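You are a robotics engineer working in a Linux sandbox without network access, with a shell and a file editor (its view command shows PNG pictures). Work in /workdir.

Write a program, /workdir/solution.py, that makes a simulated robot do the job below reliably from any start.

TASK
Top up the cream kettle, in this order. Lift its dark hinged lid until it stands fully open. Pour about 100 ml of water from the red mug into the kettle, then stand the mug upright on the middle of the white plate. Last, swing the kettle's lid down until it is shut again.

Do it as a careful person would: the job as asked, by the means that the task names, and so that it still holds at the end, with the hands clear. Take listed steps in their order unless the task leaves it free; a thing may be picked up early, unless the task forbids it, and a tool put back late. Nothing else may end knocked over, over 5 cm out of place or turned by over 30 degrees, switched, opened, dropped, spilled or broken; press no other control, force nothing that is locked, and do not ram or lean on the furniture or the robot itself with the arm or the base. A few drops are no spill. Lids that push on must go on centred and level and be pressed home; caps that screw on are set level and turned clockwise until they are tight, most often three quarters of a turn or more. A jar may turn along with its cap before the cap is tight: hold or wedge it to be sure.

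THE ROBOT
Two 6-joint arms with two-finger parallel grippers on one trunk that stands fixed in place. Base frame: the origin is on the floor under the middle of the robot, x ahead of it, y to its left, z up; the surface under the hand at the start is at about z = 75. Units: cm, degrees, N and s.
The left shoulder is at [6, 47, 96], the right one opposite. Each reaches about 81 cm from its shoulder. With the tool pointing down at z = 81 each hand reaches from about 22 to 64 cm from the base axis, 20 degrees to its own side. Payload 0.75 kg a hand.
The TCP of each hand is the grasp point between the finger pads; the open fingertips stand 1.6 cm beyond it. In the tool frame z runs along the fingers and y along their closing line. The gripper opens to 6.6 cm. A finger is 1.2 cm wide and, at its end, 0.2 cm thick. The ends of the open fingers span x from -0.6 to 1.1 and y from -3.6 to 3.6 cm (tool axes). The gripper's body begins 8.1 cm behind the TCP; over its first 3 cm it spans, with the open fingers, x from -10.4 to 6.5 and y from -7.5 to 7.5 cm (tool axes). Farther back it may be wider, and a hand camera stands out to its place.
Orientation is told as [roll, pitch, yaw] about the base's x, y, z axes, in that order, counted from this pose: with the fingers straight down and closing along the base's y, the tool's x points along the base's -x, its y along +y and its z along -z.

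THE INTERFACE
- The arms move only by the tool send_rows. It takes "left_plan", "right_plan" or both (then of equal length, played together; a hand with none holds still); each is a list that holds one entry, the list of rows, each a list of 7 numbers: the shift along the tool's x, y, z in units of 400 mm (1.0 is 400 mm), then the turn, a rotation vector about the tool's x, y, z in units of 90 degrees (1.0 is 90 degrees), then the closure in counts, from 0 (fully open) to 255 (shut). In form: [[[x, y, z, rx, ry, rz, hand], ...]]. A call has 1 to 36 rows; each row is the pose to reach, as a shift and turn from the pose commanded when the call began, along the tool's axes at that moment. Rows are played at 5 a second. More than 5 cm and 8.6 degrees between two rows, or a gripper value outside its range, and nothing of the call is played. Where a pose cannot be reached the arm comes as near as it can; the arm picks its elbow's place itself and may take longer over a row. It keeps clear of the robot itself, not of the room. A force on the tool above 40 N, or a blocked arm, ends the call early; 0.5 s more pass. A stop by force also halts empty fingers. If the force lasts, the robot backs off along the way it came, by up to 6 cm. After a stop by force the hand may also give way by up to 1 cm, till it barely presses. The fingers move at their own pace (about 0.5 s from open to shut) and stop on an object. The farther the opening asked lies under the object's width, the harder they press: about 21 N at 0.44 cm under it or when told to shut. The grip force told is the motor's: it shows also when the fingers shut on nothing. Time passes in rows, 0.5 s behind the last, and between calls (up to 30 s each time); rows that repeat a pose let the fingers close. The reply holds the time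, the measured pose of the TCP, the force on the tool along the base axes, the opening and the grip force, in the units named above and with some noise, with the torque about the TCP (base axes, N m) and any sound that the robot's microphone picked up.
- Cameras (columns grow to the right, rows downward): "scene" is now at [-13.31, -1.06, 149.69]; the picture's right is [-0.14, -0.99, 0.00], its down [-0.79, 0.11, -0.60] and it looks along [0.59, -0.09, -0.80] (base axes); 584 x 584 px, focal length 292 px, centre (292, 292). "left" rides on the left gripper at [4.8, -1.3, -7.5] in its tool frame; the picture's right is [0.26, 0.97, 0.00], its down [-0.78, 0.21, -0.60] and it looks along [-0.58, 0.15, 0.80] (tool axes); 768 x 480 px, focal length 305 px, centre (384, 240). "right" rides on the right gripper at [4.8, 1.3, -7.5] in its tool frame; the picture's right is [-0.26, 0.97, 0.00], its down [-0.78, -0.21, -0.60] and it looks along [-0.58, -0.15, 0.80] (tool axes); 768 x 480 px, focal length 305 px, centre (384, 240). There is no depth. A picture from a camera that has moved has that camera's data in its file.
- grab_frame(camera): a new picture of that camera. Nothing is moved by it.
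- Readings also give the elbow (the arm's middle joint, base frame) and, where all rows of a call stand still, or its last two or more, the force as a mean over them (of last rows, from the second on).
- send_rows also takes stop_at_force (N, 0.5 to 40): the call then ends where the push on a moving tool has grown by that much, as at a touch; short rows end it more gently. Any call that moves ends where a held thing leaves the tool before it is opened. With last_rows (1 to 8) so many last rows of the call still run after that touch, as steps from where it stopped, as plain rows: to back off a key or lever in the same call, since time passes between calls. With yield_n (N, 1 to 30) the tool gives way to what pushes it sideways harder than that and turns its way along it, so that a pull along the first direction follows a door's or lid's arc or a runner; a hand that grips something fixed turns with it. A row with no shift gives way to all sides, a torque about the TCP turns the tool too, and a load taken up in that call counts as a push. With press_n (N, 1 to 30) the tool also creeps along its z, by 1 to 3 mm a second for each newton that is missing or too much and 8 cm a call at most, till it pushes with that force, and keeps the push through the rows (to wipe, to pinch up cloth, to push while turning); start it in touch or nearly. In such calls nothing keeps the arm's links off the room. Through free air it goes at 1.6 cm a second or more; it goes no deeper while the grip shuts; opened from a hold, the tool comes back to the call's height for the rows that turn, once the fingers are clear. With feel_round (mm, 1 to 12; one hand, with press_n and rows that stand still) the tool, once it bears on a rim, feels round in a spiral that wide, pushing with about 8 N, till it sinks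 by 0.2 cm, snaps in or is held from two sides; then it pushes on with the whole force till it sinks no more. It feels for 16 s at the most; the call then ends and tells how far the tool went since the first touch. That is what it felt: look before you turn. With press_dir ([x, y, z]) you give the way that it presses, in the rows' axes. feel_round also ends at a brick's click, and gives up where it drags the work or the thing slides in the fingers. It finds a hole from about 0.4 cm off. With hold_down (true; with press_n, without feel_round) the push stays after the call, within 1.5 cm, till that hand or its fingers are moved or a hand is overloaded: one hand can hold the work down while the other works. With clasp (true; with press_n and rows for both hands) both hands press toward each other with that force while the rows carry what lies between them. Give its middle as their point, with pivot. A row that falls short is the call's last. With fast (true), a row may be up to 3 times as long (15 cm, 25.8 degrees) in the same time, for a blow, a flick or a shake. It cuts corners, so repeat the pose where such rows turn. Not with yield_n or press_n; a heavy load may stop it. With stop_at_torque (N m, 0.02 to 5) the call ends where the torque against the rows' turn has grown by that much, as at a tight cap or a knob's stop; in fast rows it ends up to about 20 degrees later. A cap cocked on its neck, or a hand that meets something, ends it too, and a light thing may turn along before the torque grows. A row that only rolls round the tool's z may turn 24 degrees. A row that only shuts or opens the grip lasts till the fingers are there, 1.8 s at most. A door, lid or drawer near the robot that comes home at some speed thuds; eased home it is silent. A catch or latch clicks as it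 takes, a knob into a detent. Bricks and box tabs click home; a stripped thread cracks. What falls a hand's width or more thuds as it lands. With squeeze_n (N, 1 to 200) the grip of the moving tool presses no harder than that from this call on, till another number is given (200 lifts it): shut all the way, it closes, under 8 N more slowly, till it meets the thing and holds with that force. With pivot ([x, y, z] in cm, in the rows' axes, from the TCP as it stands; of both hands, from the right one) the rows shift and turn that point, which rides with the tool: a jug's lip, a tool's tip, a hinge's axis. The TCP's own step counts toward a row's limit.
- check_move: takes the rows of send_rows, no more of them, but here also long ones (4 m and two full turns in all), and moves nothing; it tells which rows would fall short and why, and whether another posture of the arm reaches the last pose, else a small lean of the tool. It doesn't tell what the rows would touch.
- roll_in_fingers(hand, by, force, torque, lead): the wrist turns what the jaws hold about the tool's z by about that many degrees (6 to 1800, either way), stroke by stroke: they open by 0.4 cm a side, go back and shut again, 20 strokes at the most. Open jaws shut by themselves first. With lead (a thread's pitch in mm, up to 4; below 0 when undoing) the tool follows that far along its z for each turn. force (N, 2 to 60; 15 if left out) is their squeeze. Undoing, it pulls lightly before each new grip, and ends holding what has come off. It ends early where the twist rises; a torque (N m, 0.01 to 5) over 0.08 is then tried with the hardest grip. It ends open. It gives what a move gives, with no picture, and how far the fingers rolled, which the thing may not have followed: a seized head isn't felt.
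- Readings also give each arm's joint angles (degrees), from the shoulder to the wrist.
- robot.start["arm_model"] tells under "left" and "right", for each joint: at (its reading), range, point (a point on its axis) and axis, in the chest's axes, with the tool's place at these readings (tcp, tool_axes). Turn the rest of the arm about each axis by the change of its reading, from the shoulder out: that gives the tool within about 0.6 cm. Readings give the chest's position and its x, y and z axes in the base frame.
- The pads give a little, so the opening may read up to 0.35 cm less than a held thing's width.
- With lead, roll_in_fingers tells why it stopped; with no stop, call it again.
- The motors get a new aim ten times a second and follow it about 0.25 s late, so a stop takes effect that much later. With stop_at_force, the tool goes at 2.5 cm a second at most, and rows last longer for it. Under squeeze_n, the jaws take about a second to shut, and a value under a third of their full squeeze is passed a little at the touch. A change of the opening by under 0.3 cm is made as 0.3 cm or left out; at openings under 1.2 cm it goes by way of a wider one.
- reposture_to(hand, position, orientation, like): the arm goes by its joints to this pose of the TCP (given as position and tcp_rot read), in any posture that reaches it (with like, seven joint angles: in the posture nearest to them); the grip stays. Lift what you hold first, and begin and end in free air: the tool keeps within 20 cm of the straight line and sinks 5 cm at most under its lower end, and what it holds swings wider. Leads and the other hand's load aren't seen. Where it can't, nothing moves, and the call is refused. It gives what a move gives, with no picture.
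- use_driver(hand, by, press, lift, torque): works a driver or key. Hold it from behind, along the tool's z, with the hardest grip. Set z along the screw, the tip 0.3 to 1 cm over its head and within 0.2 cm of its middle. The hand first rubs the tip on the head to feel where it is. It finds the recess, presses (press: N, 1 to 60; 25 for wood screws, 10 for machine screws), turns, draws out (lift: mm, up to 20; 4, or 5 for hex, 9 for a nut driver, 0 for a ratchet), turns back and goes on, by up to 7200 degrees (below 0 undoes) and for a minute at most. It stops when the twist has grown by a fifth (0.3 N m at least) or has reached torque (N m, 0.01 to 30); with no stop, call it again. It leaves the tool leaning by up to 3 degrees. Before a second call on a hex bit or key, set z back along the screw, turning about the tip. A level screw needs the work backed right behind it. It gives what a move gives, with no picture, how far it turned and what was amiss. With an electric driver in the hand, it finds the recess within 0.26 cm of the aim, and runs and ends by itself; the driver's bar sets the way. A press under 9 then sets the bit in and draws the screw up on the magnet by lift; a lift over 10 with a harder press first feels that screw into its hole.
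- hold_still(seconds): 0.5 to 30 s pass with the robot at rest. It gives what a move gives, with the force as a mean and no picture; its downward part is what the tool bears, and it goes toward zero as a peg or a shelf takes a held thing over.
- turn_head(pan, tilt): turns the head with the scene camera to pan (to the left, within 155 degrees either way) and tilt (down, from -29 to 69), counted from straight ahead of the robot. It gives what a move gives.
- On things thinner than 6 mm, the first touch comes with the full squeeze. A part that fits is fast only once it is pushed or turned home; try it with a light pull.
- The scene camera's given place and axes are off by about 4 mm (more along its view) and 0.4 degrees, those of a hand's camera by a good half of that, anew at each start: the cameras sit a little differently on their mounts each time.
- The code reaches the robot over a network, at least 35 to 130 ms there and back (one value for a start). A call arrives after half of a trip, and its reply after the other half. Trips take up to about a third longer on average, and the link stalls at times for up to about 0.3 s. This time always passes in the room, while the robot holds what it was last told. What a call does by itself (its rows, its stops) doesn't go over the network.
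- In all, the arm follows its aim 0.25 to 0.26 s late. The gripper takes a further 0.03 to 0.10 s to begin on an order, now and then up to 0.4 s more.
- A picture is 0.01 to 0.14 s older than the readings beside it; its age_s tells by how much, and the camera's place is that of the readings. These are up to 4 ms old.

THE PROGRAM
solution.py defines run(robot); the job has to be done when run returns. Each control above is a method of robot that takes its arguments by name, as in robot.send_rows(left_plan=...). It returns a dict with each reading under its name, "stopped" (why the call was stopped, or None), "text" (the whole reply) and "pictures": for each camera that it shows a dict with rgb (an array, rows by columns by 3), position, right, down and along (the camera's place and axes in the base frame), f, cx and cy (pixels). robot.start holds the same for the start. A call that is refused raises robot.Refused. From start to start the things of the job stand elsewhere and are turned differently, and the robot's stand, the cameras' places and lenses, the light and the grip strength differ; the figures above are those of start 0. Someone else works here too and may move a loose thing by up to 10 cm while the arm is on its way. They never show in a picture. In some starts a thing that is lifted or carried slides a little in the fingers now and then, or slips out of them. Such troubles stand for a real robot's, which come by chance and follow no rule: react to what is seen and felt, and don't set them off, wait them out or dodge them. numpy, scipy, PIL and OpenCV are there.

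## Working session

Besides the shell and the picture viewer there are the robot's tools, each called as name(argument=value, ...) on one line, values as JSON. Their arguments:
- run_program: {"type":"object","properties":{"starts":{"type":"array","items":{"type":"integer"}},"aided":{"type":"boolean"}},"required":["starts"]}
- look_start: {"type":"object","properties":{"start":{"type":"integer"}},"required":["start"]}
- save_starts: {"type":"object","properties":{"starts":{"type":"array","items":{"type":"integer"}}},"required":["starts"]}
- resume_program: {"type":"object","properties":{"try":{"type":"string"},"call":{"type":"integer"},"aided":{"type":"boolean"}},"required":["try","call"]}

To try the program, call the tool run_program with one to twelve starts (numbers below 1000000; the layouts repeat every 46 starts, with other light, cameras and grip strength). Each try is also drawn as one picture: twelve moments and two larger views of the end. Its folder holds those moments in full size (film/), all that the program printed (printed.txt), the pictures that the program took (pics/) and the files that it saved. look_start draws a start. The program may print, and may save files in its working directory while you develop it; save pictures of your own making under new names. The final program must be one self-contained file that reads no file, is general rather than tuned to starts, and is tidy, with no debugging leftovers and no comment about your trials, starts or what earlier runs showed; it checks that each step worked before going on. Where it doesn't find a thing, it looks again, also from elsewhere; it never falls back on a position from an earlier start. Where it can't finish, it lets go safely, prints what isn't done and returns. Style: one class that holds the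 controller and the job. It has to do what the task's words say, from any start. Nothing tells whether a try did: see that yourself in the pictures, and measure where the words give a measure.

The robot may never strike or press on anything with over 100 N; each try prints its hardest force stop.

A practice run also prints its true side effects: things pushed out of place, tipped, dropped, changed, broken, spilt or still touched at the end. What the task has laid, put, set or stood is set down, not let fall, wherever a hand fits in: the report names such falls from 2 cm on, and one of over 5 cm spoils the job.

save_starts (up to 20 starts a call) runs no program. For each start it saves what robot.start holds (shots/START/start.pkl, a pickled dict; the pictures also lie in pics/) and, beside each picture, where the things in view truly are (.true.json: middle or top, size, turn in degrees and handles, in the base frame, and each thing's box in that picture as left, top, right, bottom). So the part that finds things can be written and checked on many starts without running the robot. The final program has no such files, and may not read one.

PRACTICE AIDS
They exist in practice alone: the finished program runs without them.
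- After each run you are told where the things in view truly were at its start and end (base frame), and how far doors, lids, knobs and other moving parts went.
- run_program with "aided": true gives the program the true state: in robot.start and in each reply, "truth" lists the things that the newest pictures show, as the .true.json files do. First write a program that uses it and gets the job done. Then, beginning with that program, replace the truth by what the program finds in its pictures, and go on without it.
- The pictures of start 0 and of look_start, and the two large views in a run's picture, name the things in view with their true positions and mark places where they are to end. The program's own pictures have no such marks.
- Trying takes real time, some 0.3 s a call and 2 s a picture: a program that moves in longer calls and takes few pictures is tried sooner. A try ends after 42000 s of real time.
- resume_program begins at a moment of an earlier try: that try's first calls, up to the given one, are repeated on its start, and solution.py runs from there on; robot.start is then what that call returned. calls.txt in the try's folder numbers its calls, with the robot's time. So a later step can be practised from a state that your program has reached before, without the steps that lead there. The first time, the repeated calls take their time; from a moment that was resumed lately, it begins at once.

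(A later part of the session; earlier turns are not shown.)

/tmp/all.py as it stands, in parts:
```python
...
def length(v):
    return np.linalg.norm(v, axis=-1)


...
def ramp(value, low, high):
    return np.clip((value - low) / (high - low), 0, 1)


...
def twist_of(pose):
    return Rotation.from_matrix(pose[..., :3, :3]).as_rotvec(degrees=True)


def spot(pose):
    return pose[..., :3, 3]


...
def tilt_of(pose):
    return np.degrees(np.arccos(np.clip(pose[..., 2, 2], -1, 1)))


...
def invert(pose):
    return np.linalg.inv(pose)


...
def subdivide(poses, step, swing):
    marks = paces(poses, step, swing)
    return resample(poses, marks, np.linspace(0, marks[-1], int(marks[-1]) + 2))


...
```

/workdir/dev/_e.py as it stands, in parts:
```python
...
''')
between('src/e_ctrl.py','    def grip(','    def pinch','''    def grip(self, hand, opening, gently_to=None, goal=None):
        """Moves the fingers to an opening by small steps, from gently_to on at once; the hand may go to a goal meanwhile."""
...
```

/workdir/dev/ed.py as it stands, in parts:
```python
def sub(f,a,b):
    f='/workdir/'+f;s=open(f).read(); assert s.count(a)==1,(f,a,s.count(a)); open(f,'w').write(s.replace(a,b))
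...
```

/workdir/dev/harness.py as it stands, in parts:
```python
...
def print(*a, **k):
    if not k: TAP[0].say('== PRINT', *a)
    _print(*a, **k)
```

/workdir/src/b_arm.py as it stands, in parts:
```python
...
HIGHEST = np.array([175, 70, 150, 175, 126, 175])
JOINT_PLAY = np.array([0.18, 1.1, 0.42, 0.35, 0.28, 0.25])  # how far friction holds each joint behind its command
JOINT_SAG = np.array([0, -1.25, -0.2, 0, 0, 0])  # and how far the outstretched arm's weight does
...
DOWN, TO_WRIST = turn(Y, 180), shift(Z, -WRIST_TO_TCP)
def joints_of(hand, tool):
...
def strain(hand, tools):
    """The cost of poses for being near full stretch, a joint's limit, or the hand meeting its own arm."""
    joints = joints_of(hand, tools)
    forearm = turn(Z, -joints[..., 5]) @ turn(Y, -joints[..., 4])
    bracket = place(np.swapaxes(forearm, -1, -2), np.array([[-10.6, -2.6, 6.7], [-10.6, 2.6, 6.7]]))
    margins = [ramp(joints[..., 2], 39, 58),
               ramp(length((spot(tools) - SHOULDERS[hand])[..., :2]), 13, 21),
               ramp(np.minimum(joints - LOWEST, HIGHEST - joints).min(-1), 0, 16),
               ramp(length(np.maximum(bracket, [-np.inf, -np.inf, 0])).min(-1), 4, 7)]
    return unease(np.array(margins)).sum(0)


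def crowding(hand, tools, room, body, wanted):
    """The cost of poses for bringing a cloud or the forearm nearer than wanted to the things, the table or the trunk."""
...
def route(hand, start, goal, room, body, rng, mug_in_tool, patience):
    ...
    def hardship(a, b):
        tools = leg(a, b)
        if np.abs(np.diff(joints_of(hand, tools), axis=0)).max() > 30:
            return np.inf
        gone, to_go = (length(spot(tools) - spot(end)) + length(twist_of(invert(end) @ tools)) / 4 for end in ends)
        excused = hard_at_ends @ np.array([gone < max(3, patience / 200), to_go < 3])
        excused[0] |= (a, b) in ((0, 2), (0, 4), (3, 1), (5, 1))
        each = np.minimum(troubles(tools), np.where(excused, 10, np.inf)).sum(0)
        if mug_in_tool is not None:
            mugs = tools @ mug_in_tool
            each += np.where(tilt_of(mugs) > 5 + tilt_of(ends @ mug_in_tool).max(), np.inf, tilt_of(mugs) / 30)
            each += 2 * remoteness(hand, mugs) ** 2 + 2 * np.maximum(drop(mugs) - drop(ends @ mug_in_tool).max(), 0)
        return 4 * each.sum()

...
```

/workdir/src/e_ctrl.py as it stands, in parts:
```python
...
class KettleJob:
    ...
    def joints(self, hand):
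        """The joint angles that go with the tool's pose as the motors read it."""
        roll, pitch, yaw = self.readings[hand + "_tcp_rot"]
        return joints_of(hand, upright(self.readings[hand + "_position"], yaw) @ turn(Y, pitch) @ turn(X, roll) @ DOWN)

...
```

```bash
cd /workdir; cat src/a_geom.py src/d_plan.py
```

```text
"""Top up the kettle: open its lid, pour 100 ml from the mug, stand the mug on the plate, shut the lid.

Lengths are in cm and angles in degrees. A pose is a 4 x 4 matrix, and most helpers also take arrays of them.
The frames of the kettle, the mug and the plate lie in the middle of the rim, x toward the handle and z up.
"""
import itertools

import cv2
import numpy as np
from scipy import ndimage, optimize
from scipy.sparse.csgraph import dijkstra
from scipy.spatial import cKDTree
from scipy.spatial.transform import Rotation, Slerp

X, Y, Z = np.eye(3)
POUR_ML = 100.0
TABLE_Z = 75.0

KETTLE_HEIGHT, KETTLE_R, MOUTH_R, SPOUT_REACH = 19.6, 5.85, 5.45, 2.15
LID_R, LID_CUT_X, LID_OPEN, LID_AJAR = 5.93, -4.25, 82.0, 3.0
HINGE, KNOB, KNOB_R = np.array([5.8, 0, 0.3]), np.array([-1.6, 0, 2.6]), 1.25
MUG_HEIGHT, MUG_R, MUG_GLAZE_R, MUG_INNER_R, MUG_DEPTH = 9.5, 3.9, 3.78, 3.4, 8.9
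ML_PER_CM = 35.2  # of water standing in the mug
BRIM = 0.25  # how high water stands over the lip before it runs
PLATE_HEIGHT, PLATE_R, PLATE_WELL = 2.2, 10.0, 0.8
DARK, PALE, RED, NOT_RED, WOOD = range(5)


# ---------------------------------------------------------------- geometry

def length(v):
    return np.linalg.norm(v, axis=-1)


def unit(v):
    return np.asarray(v, float) / length(v)[..., None]


def wrap(angle):
    return (angle + 180.0) % 360.0 - 180.0


def ramp(value, low, high):
    return np.clip((value - low) / (high - low), 0, 1)


def heading(angle):
    a = np.radians(angle)
    return np.stack([np.cos(a), np.sin(a), np.zeros_like(a)], -1)


def bearing(v):
    return np.degrees(np.arctan2(v[..., 1], v[..., 0]))


def shift(direction, distance=1.0):
    vector = np.asarray(distance)[..., None] * direction
    pose = np.tile(np.eye(4), vector.shape[:-1] + (1, 1))
    pose[..., :3, 3] = vector
    return pose


def turn(axis, angle):
    cross = np.pad(np.cross(np.eye(3), axis), (0, 1))
    a = np.radians(angle)[..., None, None]
    return np.eye(4) + np.sin(a) * cross + (1 - np.cos(a)) * cross @ cross


def twist(vector):
    """The turn that a rotation vector stands for."""
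    return turn(unit(vector + 1e-12), length(vector))


def twist_of(pose):
    return Rotation.from_matrix(pose[..., :3, :3]).as_rotvec(degrees=True)


def spot(pose):
    return pose[..., :3, 3]


def attitude(pose):
    return shift(-spot(pose)) @ pose


def yaw_of(pose):
    return bearing(pose[..., :3, 0])


def tilt_of(pose):
    return np.degrees(np.arccos(np.clip(pose[..., 2, 2], -1, 1)))


def upright(position, yaw):
    return shift(position) @ turn(Z, yaw)


def invert(pose):
    return np.linalg.inv(pose)


def place(pose, points):
    return points @ np.swapaxes(pose[..., :3, :3], -1, -2) + spot(pose)[..., None, :]


def paces(poses, step, swing):
    """How far along a path each of its poses lies, in paces of step cm or swing degrees."""
    moves = invert(poses[:-1]) @ poses[1:]
    return np.r_[0, np.cumsum(np.maximum(length(spot(moves)) / step, length(twist_of(moves)) / swing) + 1e-6)]


def alike(pose, other, step, swing):
    return paces(np.array([pose, other]), step, swing)[-1] < 1


def resample(poses, marks, wanted):
    wanted = np.clip(wanted, marks[0], marks[-1])
    result = shift(np.column_stack([np.interp(wanted, marks, column) for column in spot(poses).T]))
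    result[:, :3, :3] = Slerp(marks, Rotation.from_matrix(poses[:, :3, :3]))(wanted).as_matrix()
    return result


def subdivide(poses, step, swing):
    marks = paces(poses, step, swing)
    return resample(poses, marks, np.linspace(0, marks[-1], int(marks[-1]) + 2))


def eased(poses, pace):
    """A path cut into runs of at most 36 rows, each of which starts and ends gently."""
    marks = paces(poses, 1.9 * pace, 4.0 * pace)
    runs = int(np.ceil(marks[-1] / 34))
    ease = (1 - np.cos(np.linspace(0, np.pi, int(marks[-1] / runs) + 3)[1:])) / 2
    return [resample(poses, marks, (done + ease) / runs * marks[-1]) for done in range(runs)]


def combinations(*choices):
    return np.array(list(itertools.product(*choices)), float).T


# ---------------------------------------------------------------- shapes, as clouds of surface points

def circle(radius, z=0.0, start=0.0, end=360.0, count=120):
    return radius * heading(np.linspace(start, end, count, endpoint=False)) + z * Z


def polyline(corners, gap):
    corners = np.asarray(corners, float)
    run = np.r_[0, np.cumsum(length(np.diff(corners, axis=0)))]
    at = np.linspace(0, run[-1], int(run[-1] / gap) + 2)
    return np.column_stack([np.interp(at, run, column) for column in corners.T])


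def lathe(profile, gap):
    return np.vstack([circle(r, z, count=int(2 * np.pi * r / gap) + 1) for r, z in polyline(profile, gap)])


def tube(corners, radius, gap):
    """A round bar along a line of (x, z) corners."""
    line = polyline([(x, 0, z) for x, z in corners], gap)
    side = np.cross(unit(np.gradient(line, axis=0)), Y)
    return np.vstack([line + a * side + b * Y for a, b, _ in circle(radius, count=int(2 * np.pi * radius / gap) + 1)])


def box(xs, ys, zs, gap):
    axes = [np.linspace(a, b, int(np.ceil(abs(b - a) / gap)) + 1) for a, b in (xs, ys, zs)]
    points = np.stack(np.meshgrid(*axes), -1).reshape(-1, 3)
    return points[((points == points.min(0)) | (points == points.max(0))).any(1)]


def painted(*parts):
    return np.vstack([p for p, _ in parts]), np.concatenate([np.full(len(p), colour) for p, colour in parts])


def lid_pose(angle):
    """The lid's pose in the kettle's frame."""
    return shift(HINGE) @ turn(Y, angle) @ shift(-HINGE)


def lid_shape(gap):
    dome = lathe([(0, 1.35), (2.5, 1.2), (4.5, 0.8), (LID_R, 0.35), (LID_R, 0.05), (0, 0.05)], gap)
    knob = lathe([(0, 0.45), (0.9, 0.45), (KNOB_R, 0), (0.4, -0.6), (0.4, -1.3)], gap)
    return np.vstack([dome[dome[:, 0] > LID_CUT_X], KNOB + knob])


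def with_spout(points):
    """Draws points of the kettle's round wall out into its spout."""
    beak = np.exp(-(bearing(-points) / 20) ** 2) * ramp(points[:, 2], -5, 0)
    return points + SPOUT_REACH * beak[:, None] * heading(bearing(points))


def kettle_shape(gap, lid_angle=None):
    body = with_spout(lathe([(KETTLE_R, 0), (7.6, -18.0)], gap))
    handle = tube([(6, -1.8), (9.8, -1.4), (11.6, -2.4), (12.4, -4.5), (12.5, -12.5), (11.4, -14.6), (7.5, -15.8)], 1.15, gap)
    parts = [(body, PALE), (lathe([(7.75, -18.2), (7.75, -KETTLE_HEIGHT)], gap), DARK), (handle, DARK)]
    if lid_angle is not None:
        mouth = np.vstack([body[body[:, 2] > -gap / 2] * share for share in np.arange(0.9, 0, -gap / 8)])
        parts += [(mouth, DARK), (place(lid_pose(lid_angle), lid_shape(gap)), DARK)]
    return painted(*parts)


def mug_shape(gap):
    handle = tube([(3.9, -1.9), (5.5, -1.4), (6.7, -2.3), (7.1, -4.0), (6.4, -5.9), (3.9, -7.8)], 0.5, gap)
    return painted((lathe([(MUG_R, -0.2), (MUG_R, -MUG_HEIGHT), (0, -MUG_HEIGHT)], gap), RED), (handle, RED),
                   (lathe([(MUG_GLAZE_R, 0), (0, 0)], gap), NOT_RED))


def plate_shape(gap):
    return painted((lathe([(PLATE_R, 0), (6, PLATE_WELL - PLATE_HEIGHT), (0, PLATE_WELL - PLATE_HEIGHT)], gap), PALE))


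def finger_shape(side, opening, gap):
    """One finger in the tool's frame: a wedge that widens from its tip toward the rail."""
    slices = []
    for z in np.r_[np.arange(1.6, -4.2, -gap), np.arange(-4.2, -7.6, -gap)]:
        t = min(1.0, (1.6 - z) / 5.8)
        slices.append(box((-0.35 - 1.95 * t, 0.85 + 1.5 * t), (0, 0.2 + 2.2 * t), (z, z), gap))
    return (np.vstack(slices) + opening / 2 * Y) * [1, side, 1]


def hand_shape(gap, opening=None):
    """The rail, the motor, the wrist, the camera brackets and, given their opening, the fingers."""
    parts = [box((-3.3, 2), (-7.5, 7.5), (-9.8, -7.5), gap), box((-3.5, 2.5), (-3, 3), (-23, -9.8), gap),
             box((-10.6, -3.5), (-2.6, 2.6), (-13.3, -9.3), gap), box((2, 6.5), (-2.8, 2.8), (-9.2, -7), gap)]
    return np.vstack(parts + [finger_shape(side, opening, gap / 2) for side in (-1, 1) if opening is not None])


# ---------------------------------------------------------------- grips and paths

PAD, FINGERTIP = np.array([0.2, 0, 0.7]), np.array([0.2, 0, 1.6])
RIM_DEPTH = 2.1
TOO_COSTLY = 25.0
BACK = shift(Z, -4.5)  # in the tool's frame
OVER_RIM = shift(Z, 7.5)  # in the mug's frame
OUT_OF_SPOUT = shift(np.array([-2.1, 0, 2.8]))  # in the kettle's frame
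PRY_OPENING, KNOB_OPENING, FORK_OPENING, RIM_OPENING = 2.0, 4.6, 5.6, 3.2


def path_strain(hand, paths):
    """The worst strain along each path; a path on which a joint would have to go the other way round is ruled out."""
    jumps = np.abs(np.diff(joints_of(hand, paths), axis=-2)).max((-1, -2))
    return np.where(jumps < 100, strain(hand, paths).max(-1), np.inf)


def cheapest(costs, further_cost):
    """The index and total of the cheapest choice; further costs are worked out only while they can matter."""
    best = 0, np.inf
    for index in np.argsort(costs):
        if costs[index] >= min(best[1], TOO_COSTLY):
            break
        best = min(best, (index, costs[index] + further_cost(index)), key=lambda choice: choice[1])
    return best


def knob_grip(lid_angle, swivel, lean_shut, lean_open):
    """The tool on the lid's knob, in the kettle's frame; the knob may pivot between the pads as the lid rises."""
    lean = lean_shut + (lean_open - lean_shut) * ramp(lid_angle, 0, LID_OPEN)
    return lid_pose(lid_angle) @ shift(KNOB) @ turn(Z, swivel) @ DOWN @ turn(Y, lean) @ shift(-PAD)


def plan_knob(hand, kettle):
    """The cost of swinging the lid by its knob, and the best (swivel, lean_shut, lean_open) for it."""
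    leans = range(-50, 51, 10)
    grips = combinations(range(0, 360, 10), leans, leans)
    paths = kettle @ knob_grip(np.linspace(0, LID_OPEN + 6, 8), *grips[..., None])
    paths = np.concatenate([paths[:, :1] @ BACK, paths, paths[:, -1:] @ BACK], 1)
    pivoting = np.abs(grips[2] - grips[1])
    costs = path_strain(hand, paths) + (pivoting / 45) ** 2 + ((grips[1] - 10) / 45) ** 2 + (grips[2] / 55) ** 4
    room, body = cKDTree(place(kettle, kettle_shape(0.7)[0])), hand_shape(2.0)
    index, cost = cheapest(costs, lambda i: crowding(hand, paths[i], room, body, 4.0).max())
    return cost, grips[:, index]


def pry_path(swivel, side, lean):
    """The fingertips between the kettle's rim and the lid's knob, in the kettle's frame, set to spread the two apart.

    They enter, bear on the rim, then lever ever more about it. Fingers that lean far over lie across the rim, so they
    come in higher, spread more level and have to be pressed down on it.
    """
    lying, rim = ramp(np.abs(lean), 30, 55), shift(X, -MOUTH_R)
    grip = (shift(KNOB) @ turn(Z, swivel) @ shift(X, -2.6 - 0.2 * lying) @ shift(Z, -1.6) @ turn(Y, 142 + 11 * lying)
            @ turn(Z, 90 * side) @ turn(Y, lean) @ shift(X, -PAD[0]) @ shift(Z, 0.3 * lying - 0.85))
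    levered = [rim @ turn(Y, -7 * lying - angle) @ invert(rim) @ grip for angle in range(0, 26, 5)]
    return np.stack([shift(Z, 0.55 * lying) @ grip, shift(Z, -0.4 * lying) @ grip, *levered], -3)


def plan_pry(hand, kettle):
    """The cost of prying the lid off its catch, and the best path for it."""
    swivel, side, lean = combinations(range(-32, 33, 4), (-1, 1), range(-45, 81, 5))
    paths = pry_path(swivel, side, lean)
    costs = path_strain(hand, kettle @ np.concatenate([OUT_OF_SPOUT @ paths[:, :1], paths[:, :3]], 1))
    costs += (swivel / 13) ** 2 + (lean / 45) ** 2
    room, body = cKDTree(place(kettle, kettle_shape(0.7)[0])), hand_shape(2.0)
    index, cost = cheapest(costs, lambda i: crowding(hand, kettle @ paths[i, 0], room, body, 2.5))
    return cost, paths[index]


def plan_press(hand, kettle):
    """The cost of setting the shut fingertips on the lid beside its knob, and the best pose for it."""
    beside, swivel, lean = combinations((-2.4, 2.4), range(0, 360, 15), range(-50, 51, 10))
    touches = shift(np.array([-3.0, 0, 1.0])) @ shift(Y, beside) @ turn(Z, swivel) @ DOWN @ turn(Y, lean) @ shift(-FINGERTIP)
    paths = kettle @ np.stack([touches @ BACK, touches], 1)
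    costs = (path_strain(hand, paths) + (lean / 30) ** 2 + ramp(joints_of(hand, paths[:, 1])[:, 2], 90, 50)
             + crowding(hand, paths[:, 1], cKDTree(place(kettle, KNOB[None])), hand_shape(1.0, 0), 2.0))
    return costs.min(), touches[costs.argmin()]


def fork_path(shutting, side, lean_shut, lean_open, flatter):
    """The open fingers astride the lid's front edge, in the kettle's frame: the lower one goes in at the spout.

    Each stage gives the lid's angle, the lower fingertip's x and z in the lid's frame, and the fingers' slope. To
    shut the lid the fork sits deeper, so that the upper finger draws it over. For a kettle that is hard to reach, the
    hand leans sideways or slopes less.
    """
    gap = [(LID_AJAR, -8.5, 4.3, 55), (LID_AJAR, -5.4, 0.4, 55), (LID_AJAR, -3.7, -1.2, 55), (14, -2.2, -1.5, 50)]
    if shutting:
        stages = (gap + [(45, -1.6, -0.5, 50), (LID_OPEN, 1.0, -0.9, 55), (LID_OPEN, -6.5, -2.2, 55)])[::-1]
    else:
        stages = gap + [(45, -1.6, 0, 42), (LID_OPEN + 2, -2.0, 0, 35), (LID_OPEN, -5.0, -3.5, 35)]
    angle, x, z, slope = ndimage.zoom(np.array(stages, float), ((6 * len(stages) - 5) / len(stages), 1), order=1).T
    tips = spot(lid_pose(angle) @ shift(X, x) @ shift(Z, z))
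    raised = ramp(angle, 14, LID_OPEN)
    return (shift(tips) @ turn(Y, 90 + slope - flatter * raised) @ shift(np.array([-FORK_OPENING / 2, 0, 0])) @ turn(Z, 90 * side)
            @ turn(Y, lean_shut + (lean_open - lean_shut) * raised) @ shift(-FINGERTIP))


def plan_fork(hand, kettle, shutting):
    """The cost of swinging the lid with the open fingers, and the best path for it."""
    ways = combinations((-1, 1), range(-15, 16, 5), range(-45, 46, 15), (0, 4, 8))
    paths = np.array([fork_path(shutting, *way) for way in ways.T])
    costs = path_strain(hand, kettle @ paths) + 2.5 + (ways[1] / 8) ** 2 + (ways[2] / 40) ** 2 + (ways[3] / 8) ** 2
    return costs.min(), paths[costs.argmin()]


def rim_grip(azimuth, side, lean):
    """The tool pinching the mug's wall, in the mug's frame; a positive lean brings the camera over the mug."""
    return (turn(Z, azimuth) @ shift(np.array([(MUG_R + MUG_INNER_R) / 2, 0, -RIM_DEPTH])) @ turn(Z, 90 * side)
            @ DOWN @ turn(Y, lean) @ shift(X, -PAD[0]))


def rim_grips(hand, mug, room):
    """Grips all round a standing mug, and what each costs."""
    azimuth, side, lean = combinations(range(60, 301, 30), (-1, 1), (-28, -14, 0, 12))
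    grips = rim_grip(azimuth, side, lean)
    paths = mug @ np.stack([OVER_RIM @ grips, grips], 1)
    return grips, path_strain(hand, paths) + crowding(hand, paths, room, hand_shape(2.0), 4.5).max(1) + (lean / 30) ** 2


def on_edge(mug, toward, tilt):
    """A standing mug tipped toward a heading over the edge of its foot."""
    foot = spot(mug) + MUG_R * heading(toward) - MUG_HEIGHT * Z
    return shift(foot) @ turn(heading(toward + 90), tilt) @ shift(-foot) @ mug


def kept_at(tilt):
    """How much water stays in the mug at a tilt."""
    across = (np.arange(200) - 99.5) / 100 * MUG_INNER_R
    slope = np.radians(tilt)[..., None]
    depths = np.maximum(MUG_DEPTH + BRIM / np.cos(slope) - (MUG_INNER_R + across) * np.tan(slope), 0)
    return ML_PER_CM * np.average(depths, -1, np.sqrt(MUG_INNER_R ** 2 - across ** 2))


def pouring_tilts(volume, keep):
    """Five tilts: one that is safe for carrying, then from just short of the first water on till keep is left."""
    tilts = np.arange(89.0, -1, -1)
    brimming, last = np.interp([volume, keep], kept_at(tilts), tilts)
    ready = min(brimming - 9, 55)
    return np.r_[ready - 18, np.linspace(ready, last, 4)]


def pouring(hand, kettle, tilts, aim, lip, least_height, drawn_back):
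    """The mug tipping toward a heading over the point of its rim at the azimuth lip, which stays over the kettle.

    At the first tilts, before water comes, it keeps back a little and may be drawn toward the shoulder; drawn far,
    it also pours nearer to that side of the mouth.
    """
    slope, dry = np.radians(np.maximum(tilts, 30)), ramp(tilts, tilts[0] + 17, tilts[0])
    past_middle, off_lid = 0.6 - 3 * dry, np.interp(least_height, [6.5, 12.5], [2, 0.5]) * np.sin(np.radians(aim))
    height = np.maximum((MOUTH_R + past_middle) / np.tan(slope) + 2.4 / np.sin(slope), least_height)
    nearer = shift(unit(SHOULDERS[hand] - spot(kettle)), np.maximum(drawn_back * dry, drawn_back - 7.5))
    return (nearer @ kettle @ turn(Z, aim) @ shift(X, past_middle) @ shift(Y, off_lid) @ shift(Z, height)
            @ turn(Y, tilts) @ shift(X, -MUG_R) @ turn(Z, -lip))


def plan_pour(hand, kettle, mug, grip, tilts, room):
    """The cost of pouring from a mug with a grip, and the best (aim, lip, least_height, drawn_back) for it."""
    ways = combinations(range(0, 360, 10), range(60, 301, 15), (3.5, 6.5, 9.5, 12.5, 15.5), (0, 6, 9))
    askew = np.abs(wrap(ways[1] - bearing(-spot(grip))))
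    ways, askew = ways[:, askew < 95], askew[askew < 95]
    paths = pouring(hand, kettle, tilts, *ways[..., None]) @ grip
    costs = (path_strain(hand, paths) + (askew / 90) ** 2 + (ways[2] - 3.5) / 4 + (ways[3] / 8) ** 4
             + np.abs(joints_of(hand, paths[:, 0]) - joints_of(hand, mug @ grip)).max(1) / 300)
    body = np.vstack([hand_shape(2.5, 0.5), place(invert(grip), mug_shape(1.6)[0])])
    index, cost = cheapest(costs, lambda i: crowding(hand, paths[i], room, body, 3.0).max())
    return cost, ways[:, index]


def plan_take(hand, kettle, mug, tilts, room):
    """The cost of taking a standing mug and pouring from it, and the best grip for both."""
    grips, costs = rim_grips(hand, mug, room)
    index, cost = cheapest(costs, lambda i: plan_pour(hand, kettle, mug, grips[i], tilts, room)[0])
    return cost, grips[index]


def plan_carry(hand, mug, goal, room):
    """The cost of carrying a standing mug to a goal, and the best grip for it."""
    grips, costs = rim_grips(hand, mug, room)
    costs += rim_grips(hand, goal, room)[1] + np.abs(joints_of(hand, goal @ grips) - joints_of(hand, mug @ grips)).max(1) / 200
    return costs.min(), grips[costs.argmin()]


def best_plan(plans, purpose):
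    """The cheapest of some (cost, ...) plans, without its cost."""
    cost, *plan = min(plans, key=lambda plan: plan[0])
    if cost >= TOO_COSTLY:
        raise RuntimeError(f"no arm reaches well enough to {purpose}")
    return plan


def viewpoints(hand, name, thing, camera_in_tool, room, count):
    """Tool poses from which the hand camera sees a thing well, with the wrist in postures as unlike as can be."""
    slants = (22, 30, 38) if name == "mug" else (10, 25, 40, 55)
    around, slant, distance, roll, higher, aside = combinations(range(0, 360, 20), slants, (16, 19, 24), range(0, 360, 30),
                                                                (0, 10, 20), (-22, 0, 22))
    cameras = (thing @ turn(Z, around) @ turn(Y, slant) @ shift(Z, distance) @ DOWN @ turn(Z, roll)
               @ turn(Y, aside) @ turn(X, -higher))
    tools = cameras @ invert(camera_in_tool)
    sight_lines = np.linspace(spot(cameras), spot(thing), 14)[:-3]
    costs = (strain(hand, tools) + np.abs(distance - 19) / 7 + np.abs(higher - 10) / 16 + np.abs(aside) / 35
             + ramp(slant, 40, 70) + unease(ramp(room.query(sight_lines, distance_upper_bound=3)[0].min(0), 0.8, 2)))
    if name == "kettle":  # from over the handle, the knob hides the spout
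        costs += 0.5 * ramp(slant * np.cos(np.radians(around)), 20, 35)
    for limit in (0.4, 1, 1.6, 2.5, 5):
        good = costs < limit
        good[good] = costs[good] + crowding(hand, tools[good], room, hand_shape(2.5, FULL_OPENING), 6.0) < limit
        if good.sum() > 3 * (count - 1):
            break
    tools = tools[good]
    if len(tools) < count:
        raise RuntimeError(f"the {hand} hand can't get a look")
    postures = joints_of(hand, tools) * [0, 0, 0, 1, 1.5, 0.4]
    chosen = [length(postures - postures.mean(0)).argmin()]
    while len(chosen) < count:
        chosen.append(length(postures[:, None] - postures[chosen]).min(1).argmax())
    return tools[sorted(chosen, key=lambda index: postures[index, 5])]


def fit_offsets(hand, joints, seen_from_tool, guess):
    """The joints' zero errors and the camera's shift that make sightings of a standing thing agree, and the misses."""
    def sightings(x):
        return tool_of(hand, joints + x[:6]) @ shift(x[6:]) @ seen_from_tool

    def residuals(x):
        poses = sightings(x)
        middle, yaws = spot(poses).mean(0), wrap(yaw_of(poses) - yaw_of(guess))
        return np.r_[(spot(poses) - middle).ravel() / 0.15, (middle - spot(guess)) / [1.0, 1.0, 0.1],
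                     np.degrees(poses[:, :2, 2]).ravel() / 3, yaws / 8, x / [2.5, 0.7, 0.7, 4, 2, 2.5, 0.25, 0.25, 0.3]]

    x = optimize.least_squares(residuals, np.zeros(9), loss="soft_l1").x
    return x[:6], x[6:], length(spot(sightings(x)) - np.median(spot(sightings(x)), 0))
```

```bash
cd /workdir/dev; cat q102.py; echo ------; cat q68.py; echo ------; cat q69.py; echo -----; cat cur.py; cat mk.sh; cat sm.sh; cat full.py; ls ../runs | tail -20; df -h /workdir | tail -1
```

```text
from cur import *
L=pickle.load(open('/workdir/runs/073_start95/log.pkl','rb'))
J=L[162][1]['job'];h='left'
class R: start=L[161][1]
j=KettleJob(R());j.__dict__.update({k:v for k,v in J.items() if k!='holder'});j.worker=h
mi=j.mug_in_tool;start=j.tool(h);room=j.room('kettle','plate')
hb=hand_shape(2,.4);mb=place(mi,mug_shape(1.2)[0]);body=np.vstack([hb,mb])
def show(n,t):
    straight = tool_of(h, joints_of(h, t) * [1, 1, 1, 0, 0, 0])
    fore = place(straight, np.outer(WRIST_TO_TCP + np.arange(0, FOREARM, 3), -Z))
    print(n,'hand',room.query(place(t,hb))[0].min(1).round(1),'mug',room.query(place(t,mb))[0].min(1).round(1),'arm',(room.query(fore)[0].min(1)-3).round(0),'elbow',joints_of(h,t)[:,2].round(),'bend',joints_of(h,t)[:,4].round())
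d=np.arange(0,9,2.)
show('back',start@shift(Z,-d));show('up',shift(Z,d)@start)
print('tool z',start[:3,2],spot(j.things['kettle']),yaw_of(j.things['kettle']))
j.readings=L[162][1];e=j.tool(h);show('went',subdivide(np.array([start,e])@TO_WRIST,2,6)@invert(TO_WRIST))
j.readings=L[151][1];mb=place(L[153][1]['job']['mug_in_tool'],mug_shape(1.2)[0]);show('came',j.tool(h)[None])
mb=place(mi,mug_shape(1.2)[0])
goal=shift(Z,4)@j.things['mug']@invert(mi)
for seed in range(6):
  for pat in (600,1000,2000):
    legs=route(h,start,goal,room,body,np.random.default_rng(seed),mi,pat)
    if legs: show(f'{pat}',np.concatenate(legs)[:12]);break
  else: print('none')
------
from cur import *
F=sorted(glob.glob('/workdir/runs/051_start37/pics/*left.png'));
def pose(v): return np.vstack([np.column_stack([v[k] for k in ("right","down","along","position")]),[0,0,0,1]])
j=KettleJob(type('R',(),{'start':vt.load(37)}));cam=invert(j.tool('left'))@pose(vt.load(37)['pictures']['left'])
tool=pose(ld(F[-1]))@invert(cam);tool=tool_of('left',joints_of('left',tool));j.things=things(37)
print(spot(tool),joints_of('left',tool),invert(j.things['kettle'])@tool)
pickle.dump(tool,open('/tmp/t37.pkl','wb'))
for lid in (82,3):
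    j.lid_angle=lid;room=j.room();body=hand_shape(2.0,6.6)
    N=waypoints(tool,parking('left'),j.rng,None)[[0,2,4]]@invert(TO_WRIST)
    print(lid,crowding('left',N,room,body,5.),strain('left',N),[route('left',tool,parking('left'),room,body,j.rng,None,p) is not None for p in (200,600,2000)])
vt.out(vt.grid([cv2.resize(ld(f)['rgb'],(448,280)) for f in F[-2:]],2))
------
from cur import *
import time
tool=pickle.load(open('/tmp/t37.pkl','rb'));j=KettleJob(type('R',(),{'start':vt.load(37)}));j.things=things(37);j.lid_angle=82.;room=j.room();body=hand_shape(2.0,6.6)
for k in range(8):
    t=time.time()
    for p in (200, 350, 600, 1000, 2000, 2000):
        L=route('left',tool,parking('left'),room,body,j.rng,None,p)
        if L: break
    print(p,L and (len(L),spot(L[0][-1])-spot(tool),room.query(place(np.concatenate(L),body))[0].min(1)[:12].round(1)),round(time.time()-t,1))
-----
import glob,json,cv2,pickle,sys,os,numpy as np,vt
np.set_printoptions(precision=2,suppress=True,linewidth=200)
exec(''.join(open(f).read() for f in sorted(glob.glob('/workdir/src/[a-g]_*.py'))))
def ld(f):
    j=json.load(open(f[:-3]+'json'));v={k:np.array(x) for k,x in j.items()};v['rgb']=cv2.imread(f)[:,:,::-1].copy();return v
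def layout(s):
    T={}
    for c in ['scene','left','right']:
        for t in json.load(open(f'/workdir/shots/{s}/pics/000_{c}.true.json'))['things']:
            if t['name']=='mug' and t['size'][1]!=7.8: t['name']='mug2'
            T.setdefault(t['name'],t)
    return T
def things(s):
    T=layout(s);k,m=T['kettle'],T['mug']
    return dict(kettle=upright(np.r_[(k['centre']-2.8*heading(k['yaw']))[:2],94.6],k['yaw']),mug=upright(np.r_[(m['centre']-1.9*heading(m['yaw']))[:2],84.5],m['yaw']),plate=shift(np.r_[T['side plate']['centre'][:2],77.2]))
#!/bin/bash
# mk.sh experiment.py -> solution.py
cd /workdir; cat src/[a-g]_*.py dev/harness.py dev/$1 > solution.py; python3 -c "import ast;ast.parse(open('/workdir/solution.py').read())"
#!/bin/bash
# sm.sh RUNPREFIX [regex]: summary lines
cd /workdir/runs; for r in $1*; do echo "## $r"; grep -E "^==|Error" $r/dev.txt | grep -E "${2:-.}" | sed -E 's/^== //; s/ +/ /g; s/\[ /[/g; s/\. / /g' | cut -c1-170; done
def run(robot): dev_run(robot, Dev, lambda j, tap: j.run())
070_start775
070_start792
070_start827
071_start920
071_start922
071_start923
071_start925
071_start926
071_start927
071_start928
071_start929
071_start931
071_start932
071_start933
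071_start935
072_start926
073_start25
073_start28
073_start926
073_start95
/dev/vda        252G   15G   67G  18% /
```

```bash
cd /workdir/dev; cat ed.py; python3 - <<'E'
from ed import *
sub('src/b_arm.py','''        if np.abs(np.diff(joints_of(hand, tools), axis=0)).max() > 30:
            return np.inf
''','''        postures = joints_of(hand, tools)
        if np.abs(np.diff(postures, axis=0)).max() > 30 or postures[:, 2].min() < min(39, *joints[:2, 2]) - 3:
            return np.inf
''')
E
grep -n "postures" ../src/b_arm.py; python3 q102.py; ls /tmp/t37.pkl || python3 q68.py; python3 q69.py
```

```text
def sub(f,a,b):
    f='/workdir/'+f;s=open(f).read(); assert s.count(a)==1,(f,a,s.count(a)); open(f,'w').write(s.replace(a,b))
def between(f,a,b,new):
    f='/workdir/'+f;s=open(f).read(); i=s.index(a); j=len(s) if b is None else s.index(b,i+1); open(f,'w').write(s[:i]+new+s[j:])
115:        postures = joints_of(hand, tools)
116:        if np.abs(np.diff(postures, axis=0)).max() > 30 or postures[:, 2].min() < min(39, *joints[:2, 2]) - 3:
back hand [5.7 6.4 7.2 8.4 9.8] mug [3.  3.1 3.2 3.8 5.1] arm [18. 20. 21. 22. 23.] elbow [27. 23. 17. 11. 11.] bend [ 87.  91.  96. 100. 102.]
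up hand [ 5.7  7.2  8.7 10.3 12. ] mug [3.  4.  5.  6.1 7.5] arm [18. 18. 20. 21. 22.] elbow [27. 11. 11. 11. 11.] bend [ 87.  96.  98.  99. 101.]
tool z [ 0.45 -0.13 -0.88] [52.62 11.43 95.13] 142.94510100555897
went hand [5.7 5.4 5.3 4.8 4.4 4.8] mug [3.  2.2 1.5 1.1 1.1 1.3] arm [18. 19. 20. 20. 21. 21.] elbow [27. 33. 38. 42. 45. 48.] bend [87. 84. 82. 80. 79. 78.]
came hand [5.6] mug [2.7] arm [18.] elbow [56.] bend [60.]
none
none
none
none
none
none
/tmp/t37.pkl
1000 (3, array([ 1.71,  9.75, 15.15]), array([0.2, 0.5, 0.6, 1.5, 2.1, 2.5, 3.2, 3.9, 4.9, 5.9, 7. , 8.2])) 9.8
1000 (4, array([-2.16,  3.67,  2.62]), array([0.2, 0.3, 0.1, 0.2, 0.4, 0.4, 1.1, 2.1, 2.7, 2.9, 4. , 5.3])) 9.9
1000 (3, array([-2.5 ,  0.8 ,  4.25]), array([0.2, 0.1, 0.5, 0.4, 0.4, 0.4, 1.3, 1.9, 2.8, 3.8, 4.2, 4.3])) 12.8
1000 (3, array([-0.58,  2.07,  4.52]), array([0.2, 0.2, 0.4, 0.9, 1.7, 1.7, 2.2, 2.7, 3.1, 3.6, 4. , 4.5])) 12.2
1000 (3, array([0. , 0. , 1.5]), array([0.2, 0.6, 0.8, 0.8, 0.7, 1. , 1.6, 2.5, 3.6, 4.7, 5.9, 7.1])) 11.4
1000 (4, array([0. , 0. , 1.5]), array([0.2, 0.6, 0.8, 0.8, 1.1, 1.6, 2.3, 2.9, 3.6, 4.3, 5.1, 5.7])) 11.3
2000 (2, array([-6.93, 11.76,  8.7 ]), array([0.2, 0.2, 0.3, 0.3, 0.2, 1.4, 2.7, 2.9, 2.9, 3.5, 4.4, 5.5])) 16.3
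1000 (4, array([-2.98, -3.74,  1.46]), array([0.2, 0.6, 1. , 1.4, 1.8, 1.8, 2.2, 2.6, 3.1, 3.5, 4. , 4.5])) 12.4
```

```bash
cd /workdir/dev; python3 - <<'E'
from ed import *
sub('src/b_arm.py','gone < max(3, patience / 200)','gone < np.clip(patience / 200, 3, 10)')
sub('src/e_ctrl.py','(200, 350, 600, 1000, 2000, 2000)','(200, 350, 600, 1000, 2000, 3000, 6000)')
E
sed -i 's/for pat in (600,1000,2000)/for pat in (1000,2000,3000,6000)/' q102.py; time python3 q102.py | tail -6 | cut -c1-330
```

```text
none
none
none
none
none
none
real	0m55.113s
user	0m55.282s
sys	0m0.012s
```

```bash
cd /workdir/dev; cat > q103.py <<'E'
exec(open('q102.py').read().split('for seed')[0])
print('ends',[crowding(h,np.array([start,goal]),room,body,5.0),strain(h,np.array([start,goal]))], tilt_of(np.array([start,goal])@mi), joints_of(h,start), joints_of(h,goal))
t=subdivide(np.array([start,goal])@TO_WRIST,1.5,4)@invert(TO_WRIST)
print(crowding(h,t,room,body,5.0),strain(h,t),tilt_of(t@mi))
print(length(spot(t) - spot(start)) + length(twist_of(invert(start) @ t)) / 4)
t=subdivide(np.array([start,e])@TO_WRIST,1.5,4)@invert(TO_WRIST)
print(crowding(h,t,room,body,5.0),strain(h,t),tilt_of(t@mi))
print(length(spot(t) - spot(start)) + length(twist_of(invert(start) @ t)) / 4)
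E
python3 q103.py | tail -12
```

```text
back hand [5.7 6.4 7.2 8.4 9.8] mug [3.  3.1 3.2 3.8 5.1] arm [18. 20. 21. 22. 23.] elbow [27. 23. 17. 11. 11.] bend [ 87.  91.  96. 100. 102.]
up hand [ 5.7  7.2  8.7 10.3 12. ] mug [3.  4.  5.  6.1 7.5] arm [18. 18. 20. 21. 22.] elbow [27. 11. 11. 11. 11.] bend [ 87.  96.  98.  99. 101.]
tool z [ 0.45 -0.13 -0.88] [52.62 11.43 95.13] 142.94510100555897
went hand [5.7 5.4 5.3 4.8 4.4 4.8] mug [3.  2.2 1.5 1.1 1.1 1.3] arm [18. 19. 20. 20. 21. 21.] elbow [27. 33. 38. 42. 45. 48.] bend [87. 84. 82. 80. 79. 78.]
came hand [5.6] mug [2.7] arm [18.] elbow [56.] bend [60.]
ends [array([0.81, 0.03]), array([inf,  0.])] [31.71  0.  ] [-35.16  39.66  26.55   8.95  87.12   8.82] [-59.63  36.86  76.57  -3.23  68.69 -29.54]
[ 0.81 50.25   inf   inf   inf   inf   inf   inf   inf   inf   inf   inf   inf   inf   inf 20.18  2.27  0.32  0.01  0.    0.    0.03] [  inf   inf 56.07  2.8   0.48  0.08  0.    0.    0.    0.    0.    0.    0.    0.    0.    0.    0.    0.    0.    0.    0.    0.  ] [31.71 30.21 28.7  27.2  25.69 24.18 22.68 21.17 19.66 18.15 16.64 15.13 13.62 12.1  10.59  9.08  7.57  6.05  4.54  3.03  1.51  0.  ]
[ 0.    2.28  4.55  6.83  9.1  11.36 13.63 15.89 18.14 20.4  22.64 24.89 27.13 29.36 31.59 33.81 36.02 38.24 40.44 42.64 44.83 47.02]
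[  0.81   2.53   7.42  20.18  32.02 114.64  92.15  43.03  53.2 ] [   inf    inf    inf    inf 175.85  18.47   5.77   2.49   1.25] [31.71 31.67 31.62 31.57 31.51 31.45 31.39 31.32 31.25]
[ 0.    2.42  4.85  7.3   9.77 12.25 14.74 17.24 19.75]
```

```bash
cd /workdir/dev; python3 - <<'E'
from ed import *
sub('src/b_arm.py','gone < np.clip(patience / 200, 3, 10)','gone < max(3, patience / 200)')
sub('src/e_ctrl.py','(200, 350, 600, 1000, 2000, 3000, 6000)','(200, 350, 600, 1000, 2000, 2000, 4000)')
E
sed -i 's/for pat in (1000,2000,3000,6000)/for pat in (1000,2000,4000)/' q102.py; time python3 q102.py | tail -6 | cut -c1-330
```

```text
none
none
none
none
none
none
real	0m40.141s
user	0m40.300s
sys	0m0.041s
```

```bash
cd /workdir/dev; python3 - <<'E'
from ed import *
sub('src/e_ctrl.py','(200, 350, 600, 1000, 2000, 2000, 4000)','(200, 350, 600, 1000, 2000, 2000)')
sub('src/b_arm.py','min(39, *joints[:2, 2]) - 3','min(STRAIGHTEST, *joints[:2, 2]) - 3')
sub('src/b_arm.py','ramp(joints[..., 2], 39, 58)','ramp(joints[..., 2], STRAIGHTEST, 58)')
sub('src/b_arm.py','JOINT_PLAY = ','STRAIGHTEST = 39  # the least bend of the elbow at which it still moves freely\nJOINT_PLAY = ')
E
./mk.sh full.py
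```

```text
(no output)
```

run_program(starts=[49,56,67,83,87,47], aided=true)

```text
start 49: the program ran to its end; ended at 804 s after 246 calls; force stops 0; side effects: none; picture: runs/074_start49/film.png
truly, at the start (base frame, cm): kettle lid middle [52.4, 11.2, 94.9], turned to -0.0 degrees (shut 0.0, open 82.0); mug middle [32.0, -16.0, 79.7], turned 93.0 degrees; kettle middle [50.1, 12.8, 84.8], turned 146.0 degrees; side plate middle [30.0, -34.0, 76.1], turned 94.0 degrees
truly, at the end (base frame, cm): kettle lid middle [52.6, 11.3, 94.9], turned to -0.0 degrees (shut 0.0, open 82.0); mug middle [29.0, -32.5, 80.2], turned 112.0 degrees; kettle middle [50.2, 12.8, 84.8], turned 148.0 degrees; side plate middle [30.0, -34.0, 76.1], turned 94.0 degrees; teaspoon middle [35.0, 60.0, 75.7], turned -90.0 degrees; dial middle [55.0, 69.5, 79.8], turned to 0.0 degrees (shut 0.0, open 355.0); lid middle [57.0, 32.0, 85.3], turned -80.0 degrees
truly, parts that move: kettle lid turns from 0 (shut) to 82 (open) degrees: -0 at the start, -0 to 81.9 on the way, -0 at the end; dial turns from 0 (shut) to 355 (open) degrees: 0 at the start, 0 to 0 on the way, 0 at the end; kettle switch turns from 0 (shut) to 14 (open) degrees: -0 at the start, -0 to -0 on the way, 0 at the end; kitchen scale tare button slides from 0 (shut) to 2 (open) mm: -0 at the start, -0 to -0 on the way, -0 at the end
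poured about 101 ml
done

start 56: the program ran to its end; ended at 853 s after 271 calls; force stops 0; side effects: none; picture: runs/074_start56/film.png
truly, at the start (base frame, cm): kettle lid middle [61.9, 18.9, 94.9], turned to -0.0 degrees (shut 0.0, open 82.0); mug middle [37.5, -3.7, 79.7], turned -166.0 degrees; kettle middle [59.1, 18.6, 84.8], turned -173.0 degrees; side plate middle [33.9, -23.0, 76.1], turned -89.0 degrees
truly, at the end (base frame, cm): kettle lid middle [61.6, 19.1, 94.9], turned to -0.0 degrees (shut 0.0, open 82.0); mug middle [32.7, -23.6, 80.2], turned -154.0 degrees; kettle middle [58.8, 19.2, 84.8], turned 178.0 degrees; side plate middle [33.9, -23.0, 76.1], turned -89.0 degrees; lid middle [62.0, 47.0, 85.3], turned -80.0 degrees; teaspoon middle [40.0, 75.0, 75.7], turned -90.0 degrees
truly, parts that move: kettle lid turns from 0 (shut) to 82 (open) degrees: -0 at the start, -0 to 82 on the way, -0 at the end; kettle switch turns from 0 (shut) to 14 (open) degrees: -0 at the start, -0 to -0 on the way, 0 at the end; kitchen scale tare button slides from 0 (shut) to 2 (open) mm: -0 at the start, -0 to -0 on the way, -0 at the end
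trouble: the left arm was stopped: stopped in row 13 (left hand): the held thing left the tool; the commanded pose is now the measured one
poured about 103 ml
done

start 67: the program ran to its end; ended at 758 s after 242 calls; force stops 0; side effects: none; picture: runs/074_start67/film.png
truly, at the start (base frame, cm): kettle lid middle [57.3, 4.8, 94.9], turned to -0.0 degrees (shut 0.0, open 82.0); mug middle [36.6, -2.3, 79.7], turned 167.0 degrees; kettle middle [57.1, 7.6, 84.8], turned 96.0 degrees; side plate middle [31.7, -43.3, 76.1], turned 74.0 degrees; teaspoon middle [35.0, 60.0, 75.7], turned -90.0 degrees
truly, at the end (base frame, cm): kettle lid middle [57.2, 5.5, 94.9], turned to -0.0 degrees (shut 0.0, open 82.0); mug middle [29.7, -43.1, 80.2], turned 175.0 degrees; kettle middle [56.6, 8.2, 84.8], turned 103.0 degrees; side plate middle [31.7, -43.3, 76.1], turned 74.0 degrees; teaspoon middle [35.0, 60.0, 75.7], turned -90.0 degrees; dial middle [55.0, 69.5, 79.8], turned to 0.0 degrees (shut 0.0, open 355.0); lid middle [57.0, 32.0, 85.3], turned -80.0 degrees
truly, parts that move: kettle lid turns from 0 (shut) to 82 (open) degrees: -0 at the start, -0 to 82 on the way, -0 at the end; dial turns from 0 (shut) to 355 (open) degrees: 0 at the start, 0 to 0 on the way, 0 at the end; kettle switch turns from 0 (shut) to 14 (open) degrees: 0 at the start, 0 to 0 on the way, 0 at the end
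poured about 99 ml
done

start 83: the program ran to its end; ended at 737 s after 228 calls; force stops 0; side effects: none; picture: runs/074_start83/film.png
truly, at the start (base frame, cm): kettle lid middle [53.6, 25.4, 94.9], turned to -0.0 degrees (shut 0.0, open 82.0); mug middle [32.4, 5.4, 79.7], turned -88.0 degrees; kettle middle [51.1, 26.7, 84.8], turned 154.0 degrees; side plate middle [32.5, -19.6, 76.1], turned 96.0 degrees
truly, at the end (base frame, cm): kettle lid middle [53.6, 25.7, 94.9], turned to -0.0 degrees (shut 0.0, open 82.0); mug middle [30.8, -20.6, 80.2], turned -152.0 degrees; kettle middle [51.1, 27.1, 84.8], turned 151.0 degrees; side plate middle [32.5, -19.6, 76.1], turned 96.0 degrees; lid middle [57.0, 52.0, 85.3], turned -80.0 degrees; choc spread jar middle [57.0, 52.0, 80.5], turned -80.0 degrees; teaspoon middle [35.0, 80.0, 75.7], turned -90.0 degrees
truly, parts that move: kettle lid turns from 0 (shut) to 82 (open) degrees: -0 at the start, -0 to 82 on the way, -0 at the end; kettle switch turns from 0 (shut) to 14 (open) degrees: -0 at the start, -0 to -0 on the way, 0 at the end; kitchen scale tare button slides from 0 (shut) to 2 (open) mm: -0 at the start, -0 to -0 on the way, -0 at the end
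poured about 100 ml
done

start 87: the program ran to its end; ended at 636 s after 209 calls; force stops 0; side effects: none; picture: runs/074_start87/film.png
truly, at the start (base frame, cm): kettle lid middle [27.3, 40.2, 94.9], turned to -0.0 degrees (shut 0.0, open 82.0); mug middle [37.9, 2.9, 79.7], turned -85.0 degrees; kettle middle [29.0, 38.0, 84.8], turned -50.0 degrees; side plate middle [53.0, -10.1, 76.1], turned 46.0 degrees; kettle switch middle [23.1, 30.0, 77.2], turned to -0.0 degrees (shut 0.0, open 14.0); salt drum lid middle [39.6, 68.6, 92.8], turned -20.0 degrees; mug middle [44.3, 53.2, 79.8], turned 25.0 degrees
truly, at the end (base frame, cm): kettle lid middle [27.3, 40.3, 94.9], turned to -0.0 degrees (shut 0.0, open 82.0); mug middle [53.3, -11.7, 80.2], turned -93.0 degrees; kettle middle [29.0, 38.1, 84.8], turned -52.0 degrees; side plate middle [53.0, -10.1, 76.1], turned 46.0 degrees; salt drum lid middle [39.6, 68.6, 92.8], turned -20.0 degrees; lid middle [25.2, 70.8, 85.3], turned -29.0 degrees; salt drum middle [39.6, 68.6, 84.0], turned -20.0 degrees; mug middle [44.3, 53.2, 79.8], turned 25.0 degrees; choc spread jar middle [25.2, 70.8, 80.5], turned -29.0 degrees; chocolate-smeared mug middle [59.2, 60.4, 79.8], turned 6.0 degrees
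truly, parts that move: kettle lid turns from 0 (shut) to 82 (open) degrees: -0 at the start, -0 to 82 on the way, -0 at the end; kettle switch turns from 0 (shut) to 14 (open) degrees: -0 at the start, -0 to -0 on the way, 0 at the end; kitchen scale tare button slides from 0 (shut) to 2 (open) mm: -0 at the start, -0 to -0 on the way, -0 at the end
poured about 106 ml
done

start 47: the program ran to its end; ended at 721 s after 223 calls; force stops 0; side effects: none; picture: runs/074_start47/film.png
truly, at the start (base frame, cm): kettle lid middle [44.7, 11.1, 94.9], turned to -0.0 degrees (shut 0.0, open 82.0); mug middle [33.0, -14.5, 79.7], turned -7.0 degrees; kettle middle [47.1, 9.6, 84.8], turned -30.0 degrees; side plate middle [33.6, -40.1, 76.1], turned -79.0 degrees; kettle switch middle [44.3, 0.1, 77.2], turned to -0.0 degrees (shut 0.0, open 14.0)
truly, at the end (base frame, cm): kettle lid middle [44.7, 11.0, 94.9], turned to -0.0 degrees (shut 0.0, open 82.0); mug middle [35.2, -40.8, 80.2], turned -27.0 degrees; kettle middle [47.1, 9.6, 84.8], turned -30.0 degrees; side plate middle [33.6, -40.1, 76.1], turned -79.0 degrees; teaspoon middle [35.0, 60.0, 75.7], turned -90.0 degrees; dial middle [55.0, 69.5, 79.8], turned to 0.0 degrees (shut 0.0, open 355.0); lid middle [57.0, 32.0, 85.3], turned -80.0 degrees; kitchen timer middle [55.0, 69.5, 76.7], turned -75.0 degrees
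truly, parts that move: kettle lid turns from 0 (shut) to 82 (open) degrees: -0 at the start, -0 to 82 on the way, -0 at the end; kettle switch turns from 0 (shut) to 14 (open) degrees: -0 at the start, -0 to -0 on the way, 0 at the end; dial turns from 0 (shut) to 355 (open) degrees: 0 at the start, 0 to 0 on the way, 0 at the end; kitchen scale tare button slides from 0 (shut) to 2 (open) mm: -0 at the start, -0 to -0 on the way, -0 at the end
poured about 103 ml
done
```

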